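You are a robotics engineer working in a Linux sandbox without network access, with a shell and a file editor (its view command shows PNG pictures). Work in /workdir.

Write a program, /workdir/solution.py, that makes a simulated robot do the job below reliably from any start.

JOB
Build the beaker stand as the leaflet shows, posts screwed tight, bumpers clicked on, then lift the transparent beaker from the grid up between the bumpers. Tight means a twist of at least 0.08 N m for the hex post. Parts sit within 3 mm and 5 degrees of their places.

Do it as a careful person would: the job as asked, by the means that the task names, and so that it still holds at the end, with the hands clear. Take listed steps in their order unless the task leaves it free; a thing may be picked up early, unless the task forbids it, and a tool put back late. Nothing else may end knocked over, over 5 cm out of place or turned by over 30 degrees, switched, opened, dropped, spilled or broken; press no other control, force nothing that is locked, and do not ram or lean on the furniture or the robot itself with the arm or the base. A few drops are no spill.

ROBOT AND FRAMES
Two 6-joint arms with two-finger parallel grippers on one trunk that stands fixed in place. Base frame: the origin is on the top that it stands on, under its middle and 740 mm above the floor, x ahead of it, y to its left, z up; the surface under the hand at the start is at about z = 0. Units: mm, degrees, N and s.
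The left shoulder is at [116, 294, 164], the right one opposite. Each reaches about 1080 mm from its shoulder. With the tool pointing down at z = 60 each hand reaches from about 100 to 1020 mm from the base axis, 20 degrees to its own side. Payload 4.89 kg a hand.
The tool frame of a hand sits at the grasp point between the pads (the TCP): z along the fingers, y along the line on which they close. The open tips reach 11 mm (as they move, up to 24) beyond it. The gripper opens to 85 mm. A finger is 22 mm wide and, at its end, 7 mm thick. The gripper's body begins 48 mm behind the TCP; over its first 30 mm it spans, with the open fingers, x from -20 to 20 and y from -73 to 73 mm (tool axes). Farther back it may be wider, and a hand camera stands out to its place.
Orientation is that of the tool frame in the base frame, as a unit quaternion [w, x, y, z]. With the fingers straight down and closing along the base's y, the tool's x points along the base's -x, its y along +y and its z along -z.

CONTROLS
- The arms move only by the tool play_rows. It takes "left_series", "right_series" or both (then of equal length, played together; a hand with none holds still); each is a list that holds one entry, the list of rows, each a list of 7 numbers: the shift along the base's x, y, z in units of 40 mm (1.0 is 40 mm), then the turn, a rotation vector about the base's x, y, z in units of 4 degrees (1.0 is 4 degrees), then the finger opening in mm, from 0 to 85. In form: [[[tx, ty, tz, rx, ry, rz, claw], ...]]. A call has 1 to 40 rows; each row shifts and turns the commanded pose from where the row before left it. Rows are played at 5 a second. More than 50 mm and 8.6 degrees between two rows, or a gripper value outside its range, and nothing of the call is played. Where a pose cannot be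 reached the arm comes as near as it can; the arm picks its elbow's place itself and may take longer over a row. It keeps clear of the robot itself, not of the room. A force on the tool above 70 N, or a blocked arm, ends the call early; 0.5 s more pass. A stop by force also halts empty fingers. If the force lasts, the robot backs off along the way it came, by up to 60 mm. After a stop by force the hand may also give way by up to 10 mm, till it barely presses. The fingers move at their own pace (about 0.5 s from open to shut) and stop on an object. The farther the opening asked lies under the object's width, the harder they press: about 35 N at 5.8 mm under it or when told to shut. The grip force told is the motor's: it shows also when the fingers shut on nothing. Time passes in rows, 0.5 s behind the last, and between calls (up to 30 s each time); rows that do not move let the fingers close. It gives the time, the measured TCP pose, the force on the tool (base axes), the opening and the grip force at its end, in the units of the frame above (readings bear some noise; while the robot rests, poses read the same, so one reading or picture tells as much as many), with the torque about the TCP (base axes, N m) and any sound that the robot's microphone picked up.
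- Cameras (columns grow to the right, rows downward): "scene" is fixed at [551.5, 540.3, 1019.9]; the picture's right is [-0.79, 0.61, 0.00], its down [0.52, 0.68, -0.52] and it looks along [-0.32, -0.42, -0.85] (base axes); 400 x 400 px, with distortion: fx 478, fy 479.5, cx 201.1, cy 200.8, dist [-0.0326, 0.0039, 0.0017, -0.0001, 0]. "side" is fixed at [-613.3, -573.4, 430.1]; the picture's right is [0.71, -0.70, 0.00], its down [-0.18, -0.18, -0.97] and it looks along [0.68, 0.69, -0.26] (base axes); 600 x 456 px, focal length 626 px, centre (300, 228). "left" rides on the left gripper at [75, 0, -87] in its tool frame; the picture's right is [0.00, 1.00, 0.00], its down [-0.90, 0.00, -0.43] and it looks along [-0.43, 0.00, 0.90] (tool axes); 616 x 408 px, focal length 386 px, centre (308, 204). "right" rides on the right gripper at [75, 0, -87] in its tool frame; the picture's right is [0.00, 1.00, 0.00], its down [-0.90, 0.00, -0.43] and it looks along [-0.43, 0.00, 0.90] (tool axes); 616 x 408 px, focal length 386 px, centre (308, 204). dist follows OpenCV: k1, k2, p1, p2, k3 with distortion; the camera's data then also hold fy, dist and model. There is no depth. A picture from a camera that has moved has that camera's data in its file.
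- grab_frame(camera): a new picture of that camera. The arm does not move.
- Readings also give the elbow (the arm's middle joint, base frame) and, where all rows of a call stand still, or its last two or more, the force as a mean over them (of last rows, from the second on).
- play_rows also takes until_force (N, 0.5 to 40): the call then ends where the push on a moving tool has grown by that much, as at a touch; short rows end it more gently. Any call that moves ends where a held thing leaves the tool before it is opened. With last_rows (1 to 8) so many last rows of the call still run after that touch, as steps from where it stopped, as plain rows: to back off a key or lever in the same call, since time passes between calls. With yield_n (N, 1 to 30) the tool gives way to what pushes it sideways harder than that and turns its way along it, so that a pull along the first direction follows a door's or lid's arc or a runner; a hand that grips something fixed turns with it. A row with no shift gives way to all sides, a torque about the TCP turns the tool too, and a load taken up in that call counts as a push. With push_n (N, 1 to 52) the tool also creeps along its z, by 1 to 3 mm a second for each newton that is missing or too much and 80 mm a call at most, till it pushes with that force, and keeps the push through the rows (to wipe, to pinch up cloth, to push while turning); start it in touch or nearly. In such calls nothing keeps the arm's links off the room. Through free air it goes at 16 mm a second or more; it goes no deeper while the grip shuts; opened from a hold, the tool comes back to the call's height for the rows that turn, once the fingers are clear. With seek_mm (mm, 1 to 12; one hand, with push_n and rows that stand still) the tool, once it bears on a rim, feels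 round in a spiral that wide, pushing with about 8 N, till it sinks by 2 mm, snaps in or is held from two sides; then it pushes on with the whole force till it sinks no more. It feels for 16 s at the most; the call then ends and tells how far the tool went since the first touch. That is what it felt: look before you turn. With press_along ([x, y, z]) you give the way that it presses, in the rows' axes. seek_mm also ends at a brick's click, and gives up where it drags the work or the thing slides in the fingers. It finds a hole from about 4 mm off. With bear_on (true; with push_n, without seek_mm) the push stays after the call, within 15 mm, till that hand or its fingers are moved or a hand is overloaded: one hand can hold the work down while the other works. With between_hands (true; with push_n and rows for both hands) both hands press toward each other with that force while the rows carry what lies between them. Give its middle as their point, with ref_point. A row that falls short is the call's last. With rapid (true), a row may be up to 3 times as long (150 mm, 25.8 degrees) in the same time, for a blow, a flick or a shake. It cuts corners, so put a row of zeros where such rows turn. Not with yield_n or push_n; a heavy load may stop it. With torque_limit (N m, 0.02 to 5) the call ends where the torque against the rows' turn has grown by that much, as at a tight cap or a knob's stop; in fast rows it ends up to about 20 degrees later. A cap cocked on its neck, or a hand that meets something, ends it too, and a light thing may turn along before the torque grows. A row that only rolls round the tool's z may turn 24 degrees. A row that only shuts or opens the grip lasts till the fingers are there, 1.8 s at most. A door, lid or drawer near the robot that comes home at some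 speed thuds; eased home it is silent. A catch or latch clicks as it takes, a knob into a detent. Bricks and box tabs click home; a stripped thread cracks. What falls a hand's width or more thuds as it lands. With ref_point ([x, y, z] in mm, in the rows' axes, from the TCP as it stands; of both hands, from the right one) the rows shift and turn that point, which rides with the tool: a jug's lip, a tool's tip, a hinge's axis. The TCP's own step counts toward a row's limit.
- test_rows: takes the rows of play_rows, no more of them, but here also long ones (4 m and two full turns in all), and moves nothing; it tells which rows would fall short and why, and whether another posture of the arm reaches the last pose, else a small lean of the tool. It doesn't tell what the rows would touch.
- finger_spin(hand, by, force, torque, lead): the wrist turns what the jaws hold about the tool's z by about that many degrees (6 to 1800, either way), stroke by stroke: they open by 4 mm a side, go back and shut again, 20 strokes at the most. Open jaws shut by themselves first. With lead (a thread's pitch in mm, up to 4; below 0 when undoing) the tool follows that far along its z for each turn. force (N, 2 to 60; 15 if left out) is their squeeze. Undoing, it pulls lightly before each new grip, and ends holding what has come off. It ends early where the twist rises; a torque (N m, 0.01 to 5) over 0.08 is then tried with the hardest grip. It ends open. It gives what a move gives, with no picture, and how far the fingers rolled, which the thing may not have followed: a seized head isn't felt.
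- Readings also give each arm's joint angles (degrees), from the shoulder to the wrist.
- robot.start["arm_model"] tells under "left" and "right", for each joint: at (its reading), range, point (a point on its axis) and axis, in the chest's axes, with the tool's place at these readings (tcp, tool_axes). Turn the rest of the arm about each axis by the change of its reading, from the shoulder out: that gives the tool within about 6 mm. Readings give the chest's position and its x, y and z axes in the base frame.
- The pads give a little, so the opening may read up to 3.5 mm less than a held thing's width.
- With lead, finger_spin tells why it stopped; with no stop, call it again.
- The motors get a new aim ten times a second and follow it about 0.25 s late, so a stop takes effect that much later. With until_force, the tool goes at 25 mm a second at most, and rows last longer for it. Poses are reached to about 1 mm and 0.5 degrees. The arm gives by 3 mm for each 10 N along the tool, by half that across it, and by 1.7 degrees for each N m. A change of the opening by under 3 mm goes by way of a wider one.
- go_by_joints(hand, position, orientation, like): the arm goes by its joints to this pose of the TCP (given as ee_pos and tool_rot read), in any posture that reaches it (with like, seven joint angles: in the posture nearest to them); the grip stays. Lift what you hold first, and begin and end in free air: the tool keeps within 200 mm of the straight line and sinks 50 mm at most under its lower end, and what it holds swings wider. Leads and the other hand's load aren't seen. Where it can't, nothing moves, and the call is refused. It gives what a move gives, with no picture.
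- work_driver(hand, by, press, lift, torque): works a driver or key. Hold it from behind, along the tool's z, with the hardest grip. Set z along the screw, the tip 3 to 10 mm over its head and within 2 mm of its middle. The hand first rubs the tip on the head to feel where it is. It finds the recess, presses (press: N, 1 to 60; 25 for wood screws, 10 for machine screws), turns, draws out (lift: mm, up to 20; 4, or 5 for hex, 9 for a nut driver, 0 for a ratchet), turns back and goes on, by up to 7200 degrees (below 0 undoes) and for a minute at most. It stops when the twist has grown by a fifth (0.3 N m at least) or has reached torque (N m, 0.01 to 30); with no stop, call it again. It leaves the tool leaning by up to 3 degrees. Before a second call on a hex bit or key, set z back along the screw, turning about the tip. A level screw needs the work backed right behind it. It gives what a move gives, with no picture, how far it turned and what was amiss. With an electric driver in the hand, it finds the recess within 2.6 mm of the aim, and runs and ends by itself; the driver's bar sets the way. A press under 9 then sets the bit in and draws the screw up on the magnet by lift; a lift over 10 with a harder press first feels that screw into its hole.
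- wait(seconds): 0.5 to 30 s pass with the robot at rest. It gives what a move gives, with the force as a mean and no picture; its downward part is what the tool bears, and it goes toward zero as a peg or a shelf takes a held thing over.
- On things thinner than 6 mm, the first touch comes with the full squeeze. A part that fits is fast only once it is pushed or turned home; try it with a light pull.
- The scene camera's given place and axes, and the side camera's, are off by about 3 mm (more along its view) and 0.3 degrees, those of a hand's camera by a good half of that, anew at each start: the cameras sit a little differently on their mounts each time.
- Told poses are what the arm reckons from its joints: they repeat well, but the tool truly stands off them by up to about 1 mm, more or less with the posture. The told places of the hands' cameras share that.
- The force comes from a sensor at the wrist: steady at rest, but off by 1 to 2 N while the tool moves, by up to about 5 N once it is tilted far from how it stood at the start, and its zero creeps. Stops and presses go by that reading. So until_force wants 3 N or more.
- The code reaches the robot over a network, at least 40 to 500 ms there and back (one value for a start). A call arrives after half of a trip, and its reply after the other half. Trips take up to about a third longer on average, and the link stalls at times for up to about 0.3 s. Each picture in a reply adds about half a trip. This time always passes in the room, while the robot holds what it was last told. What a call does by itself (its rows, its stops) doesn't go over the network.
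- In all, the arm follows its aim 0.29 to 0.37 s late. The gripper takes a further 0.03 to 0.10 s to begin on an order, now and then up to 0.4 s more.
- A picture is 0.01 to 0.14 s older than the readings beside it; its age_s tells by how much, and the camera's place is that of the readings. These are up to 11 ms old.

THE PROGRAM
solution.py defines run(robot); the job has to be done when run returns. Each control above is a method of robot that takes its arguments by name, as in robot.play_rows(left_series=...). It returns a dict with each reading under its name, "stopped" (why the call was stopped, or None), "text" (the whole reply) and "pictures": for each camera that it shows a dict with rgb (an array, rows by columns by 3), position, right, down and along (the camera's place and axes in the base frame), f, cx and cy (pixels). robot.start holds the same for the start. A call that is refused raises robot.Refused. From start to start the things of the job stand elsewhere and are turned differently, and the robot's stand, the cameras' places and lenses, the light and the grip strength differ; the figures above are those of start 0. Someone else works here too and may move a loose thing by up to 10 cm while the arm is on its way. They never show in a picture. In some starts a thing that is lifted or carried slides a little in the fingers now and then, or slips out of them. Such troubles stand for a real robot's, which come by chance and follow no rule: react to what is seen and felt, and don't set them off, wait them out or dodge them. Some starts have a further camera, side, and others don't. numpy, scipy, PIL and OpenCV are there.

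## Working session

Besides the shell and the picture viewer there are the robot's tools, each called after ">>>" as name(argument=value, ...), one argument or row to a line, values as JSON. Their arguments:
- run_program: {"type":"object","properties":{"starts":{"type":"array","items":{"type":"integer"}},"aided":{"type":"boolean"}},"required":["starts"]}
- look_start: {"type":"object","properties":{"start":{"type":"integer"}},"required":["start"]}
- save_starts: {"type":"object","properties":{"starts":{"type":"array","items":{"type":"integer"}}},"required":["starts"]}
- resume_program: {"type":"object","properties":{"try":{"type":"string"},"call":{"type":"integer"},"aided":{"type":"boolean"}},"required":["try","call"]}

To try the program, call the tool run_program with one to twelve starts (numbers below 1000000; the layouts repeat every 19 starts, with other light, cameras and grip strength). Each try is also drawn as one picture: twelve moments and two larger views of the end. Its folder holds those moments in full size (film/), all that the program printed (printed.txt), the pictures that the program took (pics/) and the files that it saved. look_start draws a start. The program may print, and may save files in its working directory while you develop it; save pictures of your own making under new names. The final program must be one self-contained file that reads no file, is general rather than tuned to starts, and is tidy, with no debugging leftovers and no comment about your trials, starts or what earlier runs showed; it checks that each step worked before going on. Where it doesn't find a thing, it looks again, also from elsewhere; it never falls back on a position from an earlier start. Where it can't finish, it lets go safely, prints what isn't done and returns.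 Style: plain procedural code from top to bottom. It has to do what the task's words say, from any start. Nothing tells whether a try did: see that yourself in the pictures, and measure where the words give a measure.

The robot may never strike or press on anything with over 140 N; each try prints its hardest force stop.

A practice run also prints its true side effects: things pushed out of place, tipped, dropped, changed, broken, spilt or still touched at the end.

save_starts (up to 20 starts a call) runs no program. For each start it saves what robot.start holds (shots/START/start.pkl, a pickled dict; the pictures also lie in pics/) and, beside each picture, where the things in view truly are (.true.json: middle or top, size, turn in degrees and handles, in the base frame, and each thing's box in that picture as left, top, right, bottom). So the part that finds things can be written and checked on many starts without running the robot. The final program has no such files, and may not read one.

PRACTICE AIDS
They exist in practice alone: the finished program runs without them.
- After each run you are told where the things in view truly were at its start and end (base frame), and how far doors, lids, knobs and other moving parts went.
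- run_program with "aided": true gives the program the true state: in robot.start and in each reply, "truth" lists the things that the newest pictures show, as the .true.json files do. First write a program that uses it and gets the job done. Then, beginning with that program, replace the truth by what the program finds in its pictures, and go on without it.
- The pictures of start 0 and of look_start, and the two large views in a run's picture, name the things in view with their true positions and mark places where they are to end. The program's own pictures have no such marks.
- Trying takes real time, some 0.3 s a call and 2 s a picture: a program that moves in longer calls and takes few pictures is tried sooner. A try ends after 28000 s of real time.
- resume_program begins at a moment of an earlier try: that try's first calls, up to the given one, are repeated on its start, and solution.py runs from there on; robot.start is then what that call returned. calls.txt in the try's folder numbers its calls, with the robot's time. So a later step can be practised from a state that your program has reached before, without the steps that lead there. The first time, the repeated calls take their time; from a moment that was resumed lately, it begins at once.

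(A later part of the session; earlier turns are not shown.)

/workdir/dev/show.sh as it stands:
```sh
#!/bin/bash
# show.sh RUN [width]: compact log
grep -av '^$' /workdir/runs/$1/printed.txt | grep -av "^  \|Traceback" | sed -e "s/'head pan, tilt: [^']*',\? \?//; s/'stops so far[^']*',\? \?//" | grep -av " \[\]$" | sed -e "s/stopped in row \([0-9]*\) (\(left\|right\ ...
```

View /workdir/tmp/a.png

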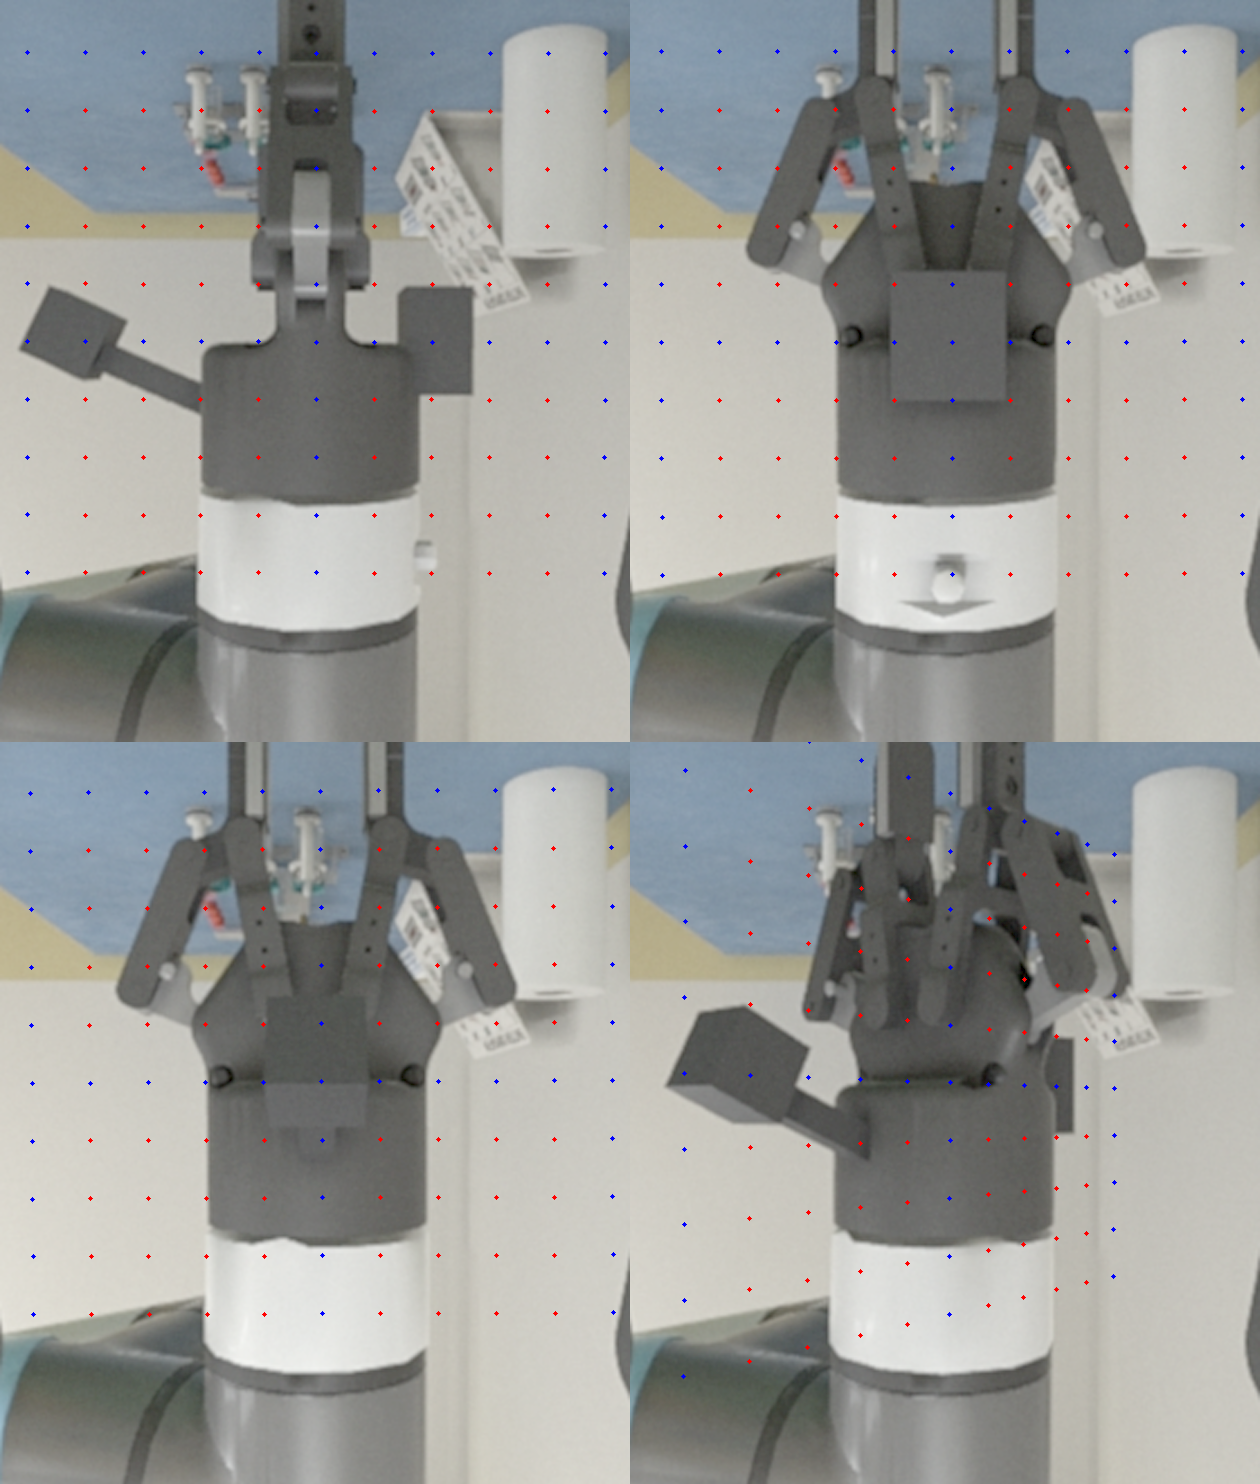

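```bash
cd /workdir
dev/show.sh 023_start1 210 | grep -v "resighted verify" | sed -n '/FETCH/,$p' | sed -n '1,/FETCH.*plain deck/p' | cut -c1-230
```

```text
[120] FETCH t126 hex post [341.8 -15.2  22. ] t70 y-92 s0.32
[132] stock cpu56 bumper [260.8 -19.8   9.5] t0 y0 s0.63; hex post [341.9 -15.9  21.6] t71 y-91 s0.46; spacer [467.5 -21.9  33.5] t0 y0 s0.44; hex post [340.2  44.5  43.2] t0 y30 s0.43; hex post [450.4  44.9  4
[136]   resighted grasp hex post [341.9 -15.4  21.6] t71 y-91 s0.47 moved [-0.   0.5  0. ]
[138]   hold left [345.1   4.5  31.4] lean [10.5 -1.3] yaw -99 hex post [11.1  0.  24.8] ax [-0.867, 0.0, -0.499] w22.0
[139]   hand_over
[146]   resighted check_hold hex post [492.3 -20.7 200.8] t44 y-86 s0.37 moved [-0.1  2.   1.3]
[146]   resighted check_hold hex post [492.2 -20.7 200.8] t44 y-85 s0.38 moved [-0.2  2.1 -0.8]
[146]   resighted check_hold hex post [492.7 -21.  203.4] t48 y-83 s0.29 moved [ 0.3  1.6 -0.8]
[146]   resighted check_hold hex post [492.1 -21.5 200.3] t43 y-87 s0.39 moved [-0.3  1.4  0.5]
[146]   resighted check_hold hex post [492.3 -21.6 204. ] t49 y-82 s0.33 moved [-0.1  2.6 -2.5]
[146]   resighted check_hold hex post [492.1 -23.  201.9] t44 y-85 s0.35 moved [-0.3  0.4 -3.3]
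[146]   inhand hex post [492.1 -21.5 200.3] t43 y-87 s0.00 slid [ 0.2 -0.7  0.3] truth-c [-0.1 -0.5 -0.3] yaw 26.0 tilt 44
[148]   resighted hand_over hex post [492.9 -18.6 200.2] t43 y-87 s0.26 moved [ 0.8  3.2 -0. ]
[149]    ['hand_over'] r [493.7, -35.2, 218.1] F [1.5, -0.3, -0.3] o 34.7 ['r17 touch']
Trying again: the right hand stopped short: r17 touch(hand on the other arm); the commanded pose now lies on the row's line, as far along as the tool got
[149]   recover
[153]   put_aside
[159]   resighted check_hold hex post [571.8 159.5  53.8] t91 y173 s0.41 moved [-0.3  0.2 -0. ]
[159]   resighted check_hold hex post [571.7 159.2  53.8] t94 y-162 s0.43 moved [-0.3  0.1 -1.5]
[159]   resighted check_hold hex post [571.8 159.5  53.8] t91 y173 s0.41 moved [-0.3  0.2 -0. ]
[159]   resighted check_hold hex post [571.6 159.3  54.6] t93 y-164 s0.43 moved [-0.3  0.2 -3.7]
[159]   resighted check_hold hex post [572.5 160.1  59.1] t84 y60 s0.33 moved [-0.2 -0.3 -3. ]
[159]   resighted check_hold hex post [572.6 160.1  58.4] t80 y63 s0.32 moved [-0.1 -0.2 -2.4]
[159]   inhand hex post [571.7 159.2  53.8] t94 y-162 s0.00 slid [ 1.4  0.6 -1.9] truth-c [ 0.3  0.8 -0.8] yaw 150.0 tilt 91
[161]    ['lower'] l [563.7, 146.5, 26.7] F [0.5, -2.6, 0.8] o 22.0 ['r24 touch']
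[175] stock cpu62 hex post [340.2  44.5  43.2] t0 y30 s0.43; spacer [516.2  89.7  34.4] t0 y0 s0.42; spacer [467.2 -22.   33.5] t0 y0 s0.41; hex post [450.1  44.8  43.1] t0 y30 s0.36
[175] FETCH t252 hex post [340.2  44.5  43.2] t0 y30 s0.43
[187] stock cpu69 bumper [260.9 -19.8   9.4] t0 y0 s0.62; hex post [450.5  44.9  43.1] t0 y31 s0.41; hex post [340.4  44.5  42.8] t0 y30 s0.36; hex post [285.5  44.6  43.2] t0 y30 s0.34
[191]   resighted grasp hex post [340.4  44.6  42.8] t0 y30 s0.41 moved [-0.   0.1  0. ]
[193]   hold left [340.2  44.3  44.6] lean [0.  0.2] yaw -0 hex post [-0.4  0.  39.8] ax [0.004, 0.0, -1.0] w19.3
[194]   seat [ 50.8 -50.8]
[197]    ['hover_over'] l [415.2, -141.0, 147.8] F [-1.1, -0.1, 0.1] o 0.0 ['heard: thud', 'r12 the held thing left the tool; the comma']
Trying again: the hex post slipped out of the fingers
[197]   recover
[212] stock cpu74 beaker [ 368.3 -261.7   89.8] t0 y34 s0.31; bumper [260.8 -18.7  11.1] t0 y0 s0.56; bumper [ 256.9 -192.    10.6] t0 y0 s0.53; spacer [467.  -20.   34.9] t0 y0 s0.47; hex post [449.5  46.1  45
[212] FETCH t317 hex post [408.3  -1.8  11. ] t90 y95 s0.40
[226] stock cpu81 hex post [408.5  -3.3   9. ] t90 y67 s0.48; spacer [467.5 -22.1  33.4] t0 y0 s0.44; hex post [450.3  44.9  42.9] t0 y30 s0.39; spacer [500.8  84.9  45.5] t0 y0 s0.26
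Trying again: there is no room to take hold of the hex post
[228]   recover
[228] FETCH t357 hex post [285.5  44.6  43.2] t0 y30 s0.34
[240] stock cpu89 bumper [260.9 -19.7   9.3] t0 y0 s0.60; hex post [285.2  44.7  42.9] t0 y29 s0.38; hex post [290.8 -51.    8.6] t89 y-143 s0.21
[244]   resighted grasp hex post [285.2  44.6  42.9] t0 y29 s0.39 moved [-0.1 -0.1  0. ]
[246]   hold left [285.6  44.4  43.2] lean [ 0.2 -0.1] yaw -61 hex post [ 0.3 -0.  38.3] ax [0.002, -0.0, -1.0] w19.3
[247]   seat [ 50.8 -50.8]
[252]   inhand hex post [ 418.3 -151.2   97.2] t0 y30 s0.00 slid [0. 0. 0.] truth-c [-0.3  0.2  0.8] yaw -89.0 tilt 0
[254]    ['lower'] l [419.1, -151.5, 53.5] F [-0.8, -0.3, 0.1] o 19.3 ['r26 touch']
[254]   seated left [ 419.1 -151.5   53.5] lean [0.2 0.3] yaw -60 off [ 0.2 -0.1  3.4] False nudge [0. 0. 0.]
[257]    ['screw_tight'] l [418.6, -150.6, 65.8] F [-0.7, -0.2, -0.3] o 28.8 ['fingers rolled: 1040.0', 'strokes: 7']
[258]    ['screw_tight'] l [418.9, -150.8, 65.6] F [-0.7, -0.7, 0.2] o 29.2 ['fingers rolled: 28.0', 'strokes: 2', 'stopped: the twist at the wrist rose to the torque asked for']
[259] FETCH t496 hex post [450.3  44.9  42.9] t0 y30 s0.39
[271] stock cpu96 hex post [408.8  -3.3   9.6] t91 y142 s0.49; spacer [516.2  90.   34. ] t0 y0 s0.47; spacer [467.1 -22.   34.3] t0 y0 s0.43; hex post [450.2  44.7  43.7] t0 y31 s0.37; hex post [466.9  82.1   
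[275]   resighted grasp hex post [449.9  44.9  43.7] t0 y29 s0.41 moved [-0.3  0.2  0. ]
[277]   hold left [450.5  44.   45.5] lean [ 0. -0.] yaw -59 hex post [ 0.9 -0.  39.8] ax [0.0, 0.0, -1.0] w18.7
[278]   seat [-50.8 -50.8]
[283]   inhand hex post [ 317.7 -150.    74.2] t1 y30 s0.00 slid [-0.2 -0.1 23. ] truth-c [ 0.3 -1.  -1.2] yaw -90.0 tilt 2
[285]    ['lower'] l [317.1, -150.8, 79.8] F [-0.7, 0.7, 0.8] o 19.3 ['r24 touch']
[285]   seated left [ 317.1 -150.8   79.8] lean [-0.3  0. ] yaw -60 off [-0.5  0.5  5.1] False nudge [0.2 0.1 0. ]
[288]    ['screw_tight'] l [316.9, -150.6, 65.0] F [-0.2, -0.3, -0.1] o 28.8 ['fingers rolled: 1040.0', 'strokes: 7']
[289]    ['screw_tight'] l [316.9, -150.8, 64.7] F [-0.4, -0.2, -0.3] o 29.2 ['fingers rolled: 28.0', 'strokes: 2', 'stopped: the twist at the wrist rose to the torque asked for']
[290] FETCH t632 hex post [572.  160.   13.5] t90 y151 s0.50
[302] stock cpu102 spacer [516.4  89.7  33.3] t0 y0 s0.49; hex post [571.1 161.1   8.5] t90 y148 s0.43
[306]   resighted grasp hex post [571.1 161.1   8.5] t90 y149 s0.41 moved [ 0. -0.  0.]
[308]   hold left [559.3 139.5  27.3] lean [0.1 0.1] yaw 61 hex post [13.4  0.  18.9] ax [-1.0, -0.0, -0.0] w22.0
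[309]   hand_over
[316]   resighted check_hold hex post [492.3 -27.1 204. ] t45 y-90 s0.35 moved [0.1 3.3 0.7]
[316]   resighted check_hold hex post [492.3 -27.1 204. ] t45 y-89 s0.35 moved [0.1 1.7 0. ]
[316]   resighted check_hold hex post [492.5 -26.7 204. ] t45 y-88 s0.34 moved [ 0.3  2.5 -2.3]
[316]   resighted check_hold hex post [492.2 -29.5 207. ] t46 y-89 s0.21 moved [ 0.   1.4 -1.6]
[316]   resighted check_hold hex post [492.4 -26.8 204.7] t40 y-88 s0.22 moved [ 0.2  0.3 -0.3]
[316]   resighted check_hold hex post [491.  -36.2 210.5] t51 y-91 s0.28 moved [-1.2 -3.6 -1.3]
[316]   inhand hex post [492.3 -27.1 204. ] t45 y-90 s0.00 slid [ 1.8  0.  -2.5] truth-c [-0.3 -2.9 -0. ] yaw 22.0 tilt 45
[318]   resighted hand_over hex post [491.8 -29.  205.4] t45 y-90 s0.30 moved [-0.5 -1.9  1.4]
[320]   hold right [492.2 -40.3 216.2] lean [45. -0.] yaw 60 hex post [-0.1  0.  53.6] ax [-0.002, 0.0, -1.0] w19.3
[324]   seat [-50.8  50.8]
[329]   inhand hex post [316.9 -48.2  95.4] t0 y-90 s0.00 slid [0. 0. 2.] truth-c [-0.9 -1.8  1.6] yaw 30.0 tilt 1
[331]    ['lower'] r [315.9, -48.4, 79.0] F [0.2, 0.8, 0.7] o 19.3 ['r19 touch']
[332]   inhand hex post [316.  -48.3  61.4] t0 y-90 s0.00 slid [0. 0. 0.] truth-c [ 0.  -1.7  1.6] yaw 30.0 tilt 0
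[333]   seated right [316.4 -48.1  76.2] lean [ 0.  -0.3] yaw 60 off [0.1 0.2 8. ] False nudge [0. 0. 0.]
[336]    ['screw_tight'] r [317.0, -48.9, 65.4] F [-0.3, 0.7, 0.0] o 28.8 ['fingers rolled: 1070.0', 'strokes: 7']
[337]    ['screw_tight'] r [316.9, -49.0, 65.2] F [0.1, 1.2, -0.2] o 28.8 ['fingers rolled: 0.0', 'strokes: 2', 'stopped: the twist at the wrist rose to the torque asked for']
[338] FETCH t800 hex post [408.8  -3.3   9.6] t91 y142 s0.49
[352] stock cpu108 hex post [408.6  -3.4   9. ] t90 y80 s0.48; spacer [467.4 -22.3  33.7] t0 y0 s0.45; hex post [290.8 -51.    8.6] t89 y-143 s0.21
[356]   resighted grasp hex post [408.8  -2.9   9. ] t90 y79 s0.53 moved [0.2 0.4 0. ]
[358]   hold left [410.    6.1  17.2] lean [-14.8   1.2] yaw -95 hex post [ -6.8 -38.6  10.4] ax [-0.003, 1.0, -0.002] w76.0
[359]   put_aside
[364]   resighted check_hold hex post [475.1 184.8  50.6] t89 y176 s0.51 moved [-0.5  0.4  0.5]
[364]   resighted check_hold hex post [475.2 184.9  50.5] t89 y177 s0.51 moved [-0.2  0.4  0.1]
[364]   resighted check_hold hex post [475.4 184.8  50.2] t90 y179 s0.50 moved [-0.5  0.3  0.5]
[364]   resighted check_hold hex post [475.4 185.   50.5] t88 y174 s0.43 moved [ 1.7  0.5 -1.6]
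[364]   resighted check_hold hex post [475.2 184.8  50.7] t89 y179 s0.34 moved [ 0.1  0.4 -0.1]
[364]   resighted check_hold hex post [474.3 184.7  51.5] t89 y169 s0.34 moved [ 0.1  0.3 -0.2]
[364]   inhand hex post [475.1 184.8  50.6] t89 y176 s0.00 slid [0.  0.4 0.2] truth-c [0.9 0.2 0.4] yaw -1.0 tilt 90
[366]    ['lower'] l [469.9, 184.5, 21.2] F [0.1, -0.1, 0.8] o 76.0 ['r22 touch']
[368] FETCH t862 hex post [476.  184.   10.5] t90 y179 s0.50
[380] stock cpu115 spacer [474.4 289.1  33.7] t0 y0 s0.48; spacer [516.8  89.6  33.4] t0 y0 s0.46; hex post [473.8 184.5   8.5] t90 y175 s0.42; hex post [371.9 241.3  14.6] t100 y-85 s0.28; hex post [381.3 196.
[384]   resighted grasp hex post [474.  184.5   8.5] t90 y175 s0.44 moved [0.2 0.1 0. ]
[386]   hold left [473.3 159.4  26.1] lean [ 0.2 -0.4] yaw -91 hex post [-13.    0.   17.5] ax [1.0, 0.0, 0.004] w21.6
[387]   hand_over
[394]   resighted check_hold hex post [493.6 -28.8 208.2] t44 y-89 s0.38 moved [-0.1  1.2  2.4]
[394]   resighted check_hold hex post [493.6 -28.8 208.1] t44 y-89 s0.37 moved [-0.  -0.   0.3]
[394]   resighted check_hold hex post [493.6 -28.8 208.3] t44 y-88 s0.38 moved [-0.1  1.2  3.4]
[394]   resighted check_hold hex post [493.5 -28.6 206.4] t42 y-91 s0.28 moved [-0.1  0.9 -1.3]
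[394]   resighted check_hold hex post [493.6 -28.2 205.5] t41 y-88 s0.29 moved [-0.  -1.2  1.7]
[394]   resighted check_hold hex post [493.6 -28.9 207.9] t44 y-90 s0.35 moved [-0.1  0.4 -2.2]
[394]   inhand hex post [493.6 -28.8 208.3] t44 y-88 s0.00 slid [ 0.9  0.2 -1.7] truth-c [-0.6 -0.2 -1.3] yaw -157.0 tilt 45
[396]   resighted hand_over hex post [493.  -28.8 207.3] t44 y-88 s0.25 moved [-0.4  0.1 -0.9]
[398]   hold right [492.9 -40.6 218.4] lean [43.7 -0.1] yaw 61 hex post [-0.8  0.  54.1] ax [0.0, -0.0, -1.0] w19.3
[402]   seat [50.8 50.8]
[407]   inhand hex post [418.5 -48.2  96.2] t0 y-90 s0.00 slid [-0. -0.  1.] truth-c [-0.5 -0.8 -0.2] yaw -150.0 tilt 1
[409]    ['lower'] r [418.4, -48.8, 71.2] F [0.4, 1.6, 0.0] o 18.7 ['r25 touch']
[409]   seated right [418.4 -48.8  71.2] lean [-0.1  0.1] yaw 60 off [0.4 0.2 3.4] False nudge [ 0.2 -0.4  0. ]
[412]    ['screw_tight'] r [418.8, -48.3, 66.9] F [0.0, 0.6, -0.3] o 28.8 ['fingers rolled: 1080.0', 'strokes: 7']
[413]    ['screw_tight'] r [419.0, -48.0, 66.9] F [-0.5, 1.0, -0.1] o 28.8 ['fingers rolled: 0.0', 'strokes: 2', 'stopped: the twist at the wrist rose to the torque asked for']
[414]   verify
[428] FETCH t1048 plain deck [266.6 228.9  14.2] t6 y32 s0.42
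```

```bash
cd /workdir && dev/show.sh 023_start8 210 | grep -v "resighted verify" | grep -B7 -A14 "Trying again" | cut -c1-230; echo ======; dev/show.sh 023_start9 210 | grep -v "resighted [vc]" | sed -n '/spacer slipped/,/FETCH.*pinned/p' | head -40
```

```text
[240]   inhand hex post [317.4 -50.9  53.3] t0 y-29 s0.00 slid [-0.  0.  6.] truth-c [-0.4 -0.1  0.7] yaw 151.0 tilt 0
[240]   seated left [317.6 -51.3  55.9] lean [0.1 0.2] yaw -59 off [-0.5  0.2  3. ] False nudge [ 0.2 -0.1  0. ]
[243]    ['screw_tight'] l [317.2, -50.8, 65.7] F [0.5, -1.4, -0.7] o 28.9 ['fingers rolled: 1040.0', 'strokes: 7']
[244]    ['screw_tight'] l [316.4, -50.6, 65.3] F [0.4, -0.7, -1.4] o 28.9 ['fingers rolled: 29.0', 'strokes: 2', 'stopped: the twist at the wrist rose to the torque asked for']
[245]   verify
[257] FETCH t707 plain deck [265.7 351.3  13.6] t8 y-112 s0.38
[265]    ['views_around'] l [252.4, 373.6, 179.0] F [-0.8, 0.0, 0.8] o 85.3 ['left hand out of reach, approached as far as the arm can: row 8 (row 8']
Trying again: the left hand stopped short: it is held back
[265]   recover
[279] stock cpu85 plain deck [265.6 351.9  13.7] t9 y-111 s0.46
[279] FETCH t739 plain deck [265.6 351.9  13.7] t9 y-111 s0.46
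[289]   test: left: row 4, 5, 6, 7, 8 (row 4: the arm would meet the robot's body; short by 4.0 mm and 6.0 degrees; another posture of the arm
[292] stock cpu90 plain deck [265.4 352.   13.6] t9 y-112 s0.45
[293]   test: left: row 4, 5 (row 4: the arm would meet the robot's body; short by 4.0 mm and 0.0 degrees; no clear posture reaches the last p
[294]   test: left: row 4, 5 (row 4: the arm would meet the robot's body; short by 4.0 mm and 0.0 degrees; no clear posture reaches the last p
   (4 tests)
[300]   resighted grasp plain deck [265.2 352.1  13.6] t9 y-111 s0.54 moved [-0.2  0.1  0. ]
[302]   hold left [241.2 288.6  41.8] lean [ 4.4 10.3] yaw -22 plain deck [-4.4 67.7 28.3] ax [0.343, 0.004, -0.939] w2.7
[303]   seat [0. 0.]
[308]   resighted check_hold plain deck [369.4   1.3 125.6] t1 y-180 s0.57 moved [ 1.   0.6 -1.3]
[308]   resighted check_hold plain deck [369.4   1.3 125.6] t1 y-180 s0.57 moved [1.  0.2 0.7]
[308]   resighted check_hold plain deck [369.3   1.3 126. ] t0 y-180 s0.53 moved [ 0.9  0.7 -2.9]
--
[576]   seat [  0.  -41.9]
[581]   inhand bumper [367.1 -42.4 197.2] t0 y15 s0.00 slid [0. 0. 0.] truth-c [-0.1  0.4  0.8] yaw 18.0 tilt 0
[583]    ['lower'] l [368.2, -41.8, 167.3] F [0.1, -0.9, 0.2] o 16.7 ['heard: snap', 'r32 touch']
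[583]   seated left [368.2 -41.8 167.3] lean [-0.   0.3] yaw -45 off [ 0.1  0.1 -0.9] True nudge [-0.6  0.2  0. ]
[585] FETCH t1273 bumper [232.9 -96.8   9.8] t0 y0 s0.58
[599] stock cpu134 bumper [231.8 -96.6  11. ] t0 y0 s0.57
[603]   resighted grasp bumper [232.  -96.9  11. ] t0 y0 s0.51 moved [ 0.1 -0.3  0. ]
Trying again: the fingers did not shut on the bumper
[606]   recover
[607] FETCH t1315 bumper [231.8 -96.6  11. ] t0 y0 s0.57
[619] stock cpu137 bumper [180.1 -97.2  10.8] t0 y0 s0.62
[631] stock cpu138 bumper [180.3 -97.   11.2] t0 y0 s0.59
[635]   resighted grasp bumper [180.3 -97.3  11.2] t0 y-1 s0.52 moved [-0.1 -0.3  0. ]
[637]   hold right [180.7 -96.7  28.8] lean [-0.1  0.1] yaw 45 bumper [ 0.5  0.  28.1] ax [0.003, 0.0, -1.0] w16.7
[638]   seat [-41.9   0. ]
[643]   inhand bumper [326.1  -0.4 200.9] t0 y-30 s0.00 slid [ 0.  0. -3.] truth-c [-0.1  0.4 -0.9] yaw -98.0 tilt 0
[645]    ['lower'] r [326.4, 0.6, 165.9] F [-0.5, 0.6, 1.4] o 16.7 ['heard: snap', 'r29 touch']
[645]   seated right [326.4   0.6 165.9] lean [0.2 0.3] yaw 15 off [-0.2  0.7  0.1] True nudge [0. 0. 0.]
[647]   verify
[661] FETCH t1393 beaker [ 368.  -162.3   91.3] t0 y35 s0.30
[675] stock cpu141 beaker [ 367.9 -162.2   92. ] t0 y35 s0.29
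[679]   resighted grasp beaker [ 367.6 -162.6   92. ] t0 y35 s0.21 moved [-0.3 -0.4  0. ]
======
Trying again: the spacer slipped out of the fingers
[316]   recover
[329] stock cpu82 spacer [411.4  96.8  33.7] t0 y0 s0.45; spacer [337.4  -0.2   8.3] t91 y3 s0.33
[329] FETCH t852 spacer [337.4  -0.2   8.3] t91 y3 s0.33
[341] stock cpu86 spacer [411.4  96.8  33.7] t0 y0 s0.45; spacer [337.1  -0.3   8.3] t90 y-177 s0.40
[345]   resighted grasp spacer [337.4  -0.3   8.3] t90 y-176 s0.50 moved [0.3 0.1 0. ]
[346]    ['grasp'] l [368.3, 1.4, 28.8] F [-0.2, 0.6, 0.7] o 32.1 ['r19 touch']
[347]   hold left [368.4   1.5  30.1] lean [-0.   0.2] yaw 3 spacer [-3.4 -0.  21.9] ax [1.0, 0.0, -0.0] w16.7
[348]   hand_over
[355]   inhand spacer [393.7 -36.  207.2] t45 y-91 s0.00 slid [-1.  -0.1 -2.5] truth-c [ 0.3 -2.  -0.2] yaw 16.0 tilt 45
[357]   resighted hand_over spacer [393.5 -34.7 206.6] t45 y-91 s0.41 moved [-0.2  1.3 -0.7]
[359]   hold right [394.  -48.7 220.4] lean [45.2  0.5] yaw 90 spacer [-0.   0.  54.2] ax [-0.001, -0.0, -1.0] w18.1
[363]   seat [ 50.8 -50.8]
[368]   inhand spacer [ 318.8 -150.6  160.7] t0 y-150 s0.00 slid [-0.  0. -2.] truth-c [-1.8 -1.4  1.3] yaw -38.0 tilt 0
[370]    ['lower'] r [319.3, -150.4, 129.9] F [0.2, -0.6, 0.1] o 18.1 ['r29 touch']
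[370]   seated right [ 319.3 -150.4  129.9] lean [ 0.3 -0.4] yaw 30 off [0.8 0.4 1.4] False nudge [0. 0. 0.]
[372] FETCH t938 spacer [ 58.  -66.5  34.3] t0 y0 s0.41
Trying again: the left hand finds no place to look from
[378]   recover
[379] FETCH t954 spacer [411.4  96.8  33.7] t0 y0 s0.45
[391] stock cpu93 spacer [454.5 185.5  33.6] t0 y0 s0.47; spacer [411.3  96.6  33.6] t0 y0 s0.45
[395]   resighted grasp spacer [411.2  96.4  33.6] t0 y-3 s0.46 moved [-0.1 -0.2 -0. ]
[397]   hold left [411.4  96.2  38.5] lean [0.1 0.2] yaw -30 spacer [ 0.2  0.  39.4] ax [0.004, -0.0, -1.0] w18.1
[398]   seat [50.8 50.8]
[403]   inhand spacer [318.5 -49.  157.7] t0 y-15 s0.00 slid [0. 0. 0.] truth-c [ 0.5 -0.   1.3] yaw 157.0 tilt 0
[405]    ['lower'] l [319.4, -49.1, 114.2] F [-0.4, 0.3, -0.2] o 18.1 ['r31 touch']
[405]   seated left [319.4 -49.1 114.2] lean [0.2 0.3] yaw -45 off [ 0.3 -0.  -0.2] False nudge [-0.  -0.3  0. ]
[407] FETCH t1006 spacer [454.5 185.5  33.6] t0 y0 s0.47
[419] stock cpu97 spacer [454.4 185.5  33.6] t0 y0 s0.48
[423]   resighted grasp spacer [454.4 185.5  33.6] t0 y0 s0.43 moved [0. 0. 0.]
[425]   hold left [454.9 185.   38.6] lean [0.1 0.1] yaw -15 spacer [ 0.5  0.  39.5] ax [0.002, -0.0, -1.0] w18.1
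[426]   seat [-50.8 -50.8]
[431]   inhand spacer [ 216.9 -151.5  158.6] t0 y-30 s0.00 slid [-0.  0. -1.] truth-c [ 0.1 -0.5  0.4] yaw 110.0 tilt 0
[433]    ['lower'] l [217.4, -151.0, 114.2] F [-0.5, 0.6, 0.0] o 18.1 ['r29 touch']
[433]   seated left [ 217.4 -151.   114.2] lean [0.2 0.4] yaw -45 off [-0.5 -0.1  0.7] False nudge [-0.  -0.3  0. ]
[435] FETCH t1063 spacer [ 58.  -66.5  34.3] t0 y0 s0.41
Trying again: the left hand finds no place to look from
[439]   recover
[440] FETCH t1074 spacer [ 58.  -66.5  34.3] t0 y0 s0.41
[454] stock cpu107 bumper [160.2 -43.3  11.7] t0 y0 s0.59; bumper [ 134.9 -109.7   11.5] t0 y0 s0.55; spacer [ 57.4 -67.2  34.9] t0 y0 s0.44
```

```bash
cd /workdir && dev/show.sh 023_start4 210 | grep -v "resighted [vc]" | grep -B5 -A16 "slipped" | cut -c1-230; grep -n "SURVEY" runs/023*/printed.txt
```

```text
[223] stock cpu69 bumper [176.6 166.5   9.9] t0 y0 s0.60; spacer [217.1 150.5  33.6] t0 y0 s0.46; hex post [267.4 232.9  43.7] t0 y55 s0.38; hex post [290.4 141.7  15.2] t98 y109 s0.23
[227]   resighted grasp hex post [267.1 233.3  43.7] t0 y55 s0.40 moved [-0.3  0.4  0. ]
[229]   hold left [266.9 233.3  44.8] lean [0.4 0.2] yaw -35 hex post [-0.7 -0.  39.1] ax [0.008, 0.0, -1.0] w19.2
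[230]   seat [50.8 50.8]
[233]    ['hover_over'] l [419.9, 150.0, 148.8] F [-0.6, -0.3, -0.7] o 0.0 ['heard: thud', 'r9 the held thing left the tool; the comman']
Trying again: the hex post slipped out of the fingers
[233]   recover
[246] stock cpu74 spacer [501.6  20.3  34.1] t0 y0 s0.42; hex post [323.3 202.6  37.4] t0 y7 s0.40; spacer [535.  127.7  34.3] t0 y0 s0.38; spacer [235.4 159.8  51.6] t0 y0 s0.25; hex post [570.5  33.9  17.5] t
[246] FETCH t573 hex post [323.3 202.6  37.4] t0 y7 s0.40
[258] stock cpu77 spacer [216.9 150.5  33.5] t0 y0 s0.45; hex post [323.5 202.6  37.7] t0 y8 s0.38; hex post [437.2 145.4  21.4] t89 y-0 s0.24
[262]   resighted grasp hex post [323.5 203.   37.7] t0 y6 s0.36 moved [-0.   0.3  0. ]
[264]   hold left [323.  208.9  38.6] lean [-0.2  0.1] yaw -82 hex post [-5.9 -0.  38.9] ax [-0.004, 0.0, -1.0] w19.2
[265]   seat [50.8 50.8]
[270]   inhand hex post [419.9 150.6  96.7] t0 y90 s0.00 slid [ 0. -0.  1.] truth-c [-0.9  0.4  1.3] yaw 90.0 tilt 0
[272]    ['lower'] l [413.6, 150.6, 54.9] F [0.6, -0.3, -0.6] o 18.7 ['r26 touch']
[272]   seated left [413.6 150.6  54.9] lean [-0.   0.2] yaw 0 off [ 0.  -0.   2.4] False nudge [0.2 0.2 0. ]
[275]    ['screw_tight'] l [419.6, 150.5, 64.4] F [0.2, -1.1, -0.3] o 28.8 ['fingers rolled: 1070.0', 'strokes: 7']
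[276]    ['screw_tight'] l [419.8, 150.4, 64.3] F [0.0, -0.4, 0.2] o 28.8 ['fingers rolled: 1.0', 'strokes: 2', 'stopped: the twist at the wrist rose to the torque asked for']
[277]   verify
[289] FETCH t725 plain deck [326.4 506.1  13.8] t6 y142 s0.37
[301] stock cpu80 plain deck [326.6 507.   14.5] t6 y142 s0.40
[305]   resighted grasp plain deck [325.9 507.1  14.5] t6 y142 s0.40 moved [-0.7  0.1  0. ]
--
[446]   verify
[458] FETCH t1014 pinned deck [ 404.5 -288.3   15.1] t8 y175 s0.46
[472] stock cpu99 pinned deck [ 404.6 -288.1   14.8] t9 y-5 s0.47
[476]   resighted grasp pinned deck [ 404.7 -287.8   14.8] t9 y-5 s0.46 moved [0.1 0.3 0. ]
[478]   hold right [ 336.8 -285.    42.3] lean [ 8.4 -0.1] yaw -96 pinned deck [-0.3 68.2 26.8] ax [-0.002, 0.004, -1.0] w2.9
Trying again: the pinned deck slipped out of the fingers
[479]   recover
[480]    ['recover'] r [336.4, -285.0, 67.5] F [0.1, 0.5, -0.3] o 0.0 ['r2 the held thing left the tool; the comma']
[492] stock cpu101 pinned deck [ 403.  -286.9   15. ] t9 y174 s0.46; beaker [ 378.1 -128.4   87.1] t0 y-27 s0.20
[492] FETCH t1063 pinned deck [ 403.  -286.9   15. ] t9 y174 s0.46
[504] stock cpu104 pinned deck [ 403.  -286.5   14.9] t9 y-6 s0.46
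[508]   resighted grasp pinned deck [ 402.5 -286.8   14.9] t9 y-6 s0.49 moved [-0.5 -0.3  0. ]
[510]   hold right [ 335.2 -283.6   41.6] lean [8.6 0.2] yaw 84 pinned deck [ -0.3 -68.   25.7] ax [-0.001, 0.002, -1.0] w2.9
[511]   seat [0. 0.]
[516]   inhand pinned deck [368.1  99.5 181.2] t1 y0 s0.00 slid [ 0.2 -0.3  1.8] truth-c [-0.1  0.5  5.8] yaw -90.0 tilt 1
[518]    ['lower'] r [299.3, 99.5, 165.6] F [0.6, 0.7, -1.2] o 2.9 ['r26 touch']
[518]   seated right [299.3  99.5 165.6] lean [ 0.2 -1.1] yaw 90 off [ 0.2 -0.7  0.6] False nudge [0. 0. 0.]
[520]   verify
[534] FETCH t1139 bumper [275.2  50.3  11.4] t0 y0 s0.42
[546] stock cpu110 bumper [180.1  36.9  10.3] t0 y0 s0.61; bumper [236.   30.4   9.8] t0 y0 s0.58; bumper [275.1  49.6  10.4] t0 y0 s0.53
[550]   resighted grasp bumper [274.9  49.8  10.4] t0 y-1 s0.46 moved [-0.2  0.1  0. ]
[551]    ['grasp'] l [266.3, 49.4, 62.2] F [-1.2, -2.3, 0.9] o 32.9 ['r15 touch']
runs/023_start0/printed.txt:2:[58] SURVEY ()
runs/023_start0/printed.txt:166:[607] SURVEY ()
runs/023_start1/printed.txt:2:[58] SURVEY ()
runs/023_start3/printed.txt:2:[58] SURVEY ()
runs/023_start4/printed.txt:2:[58] SURVEY ()
runs/023_start5/printed.txt:2:[58] SURVEY ()
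runs/023_start7/printed.txt:2:[58] SURVEY ()
runs/023_start8/printed.txt:2:[58] SURVEY ()
runs/023_start9/printed.txt:2:[58] SURVEY ()
```

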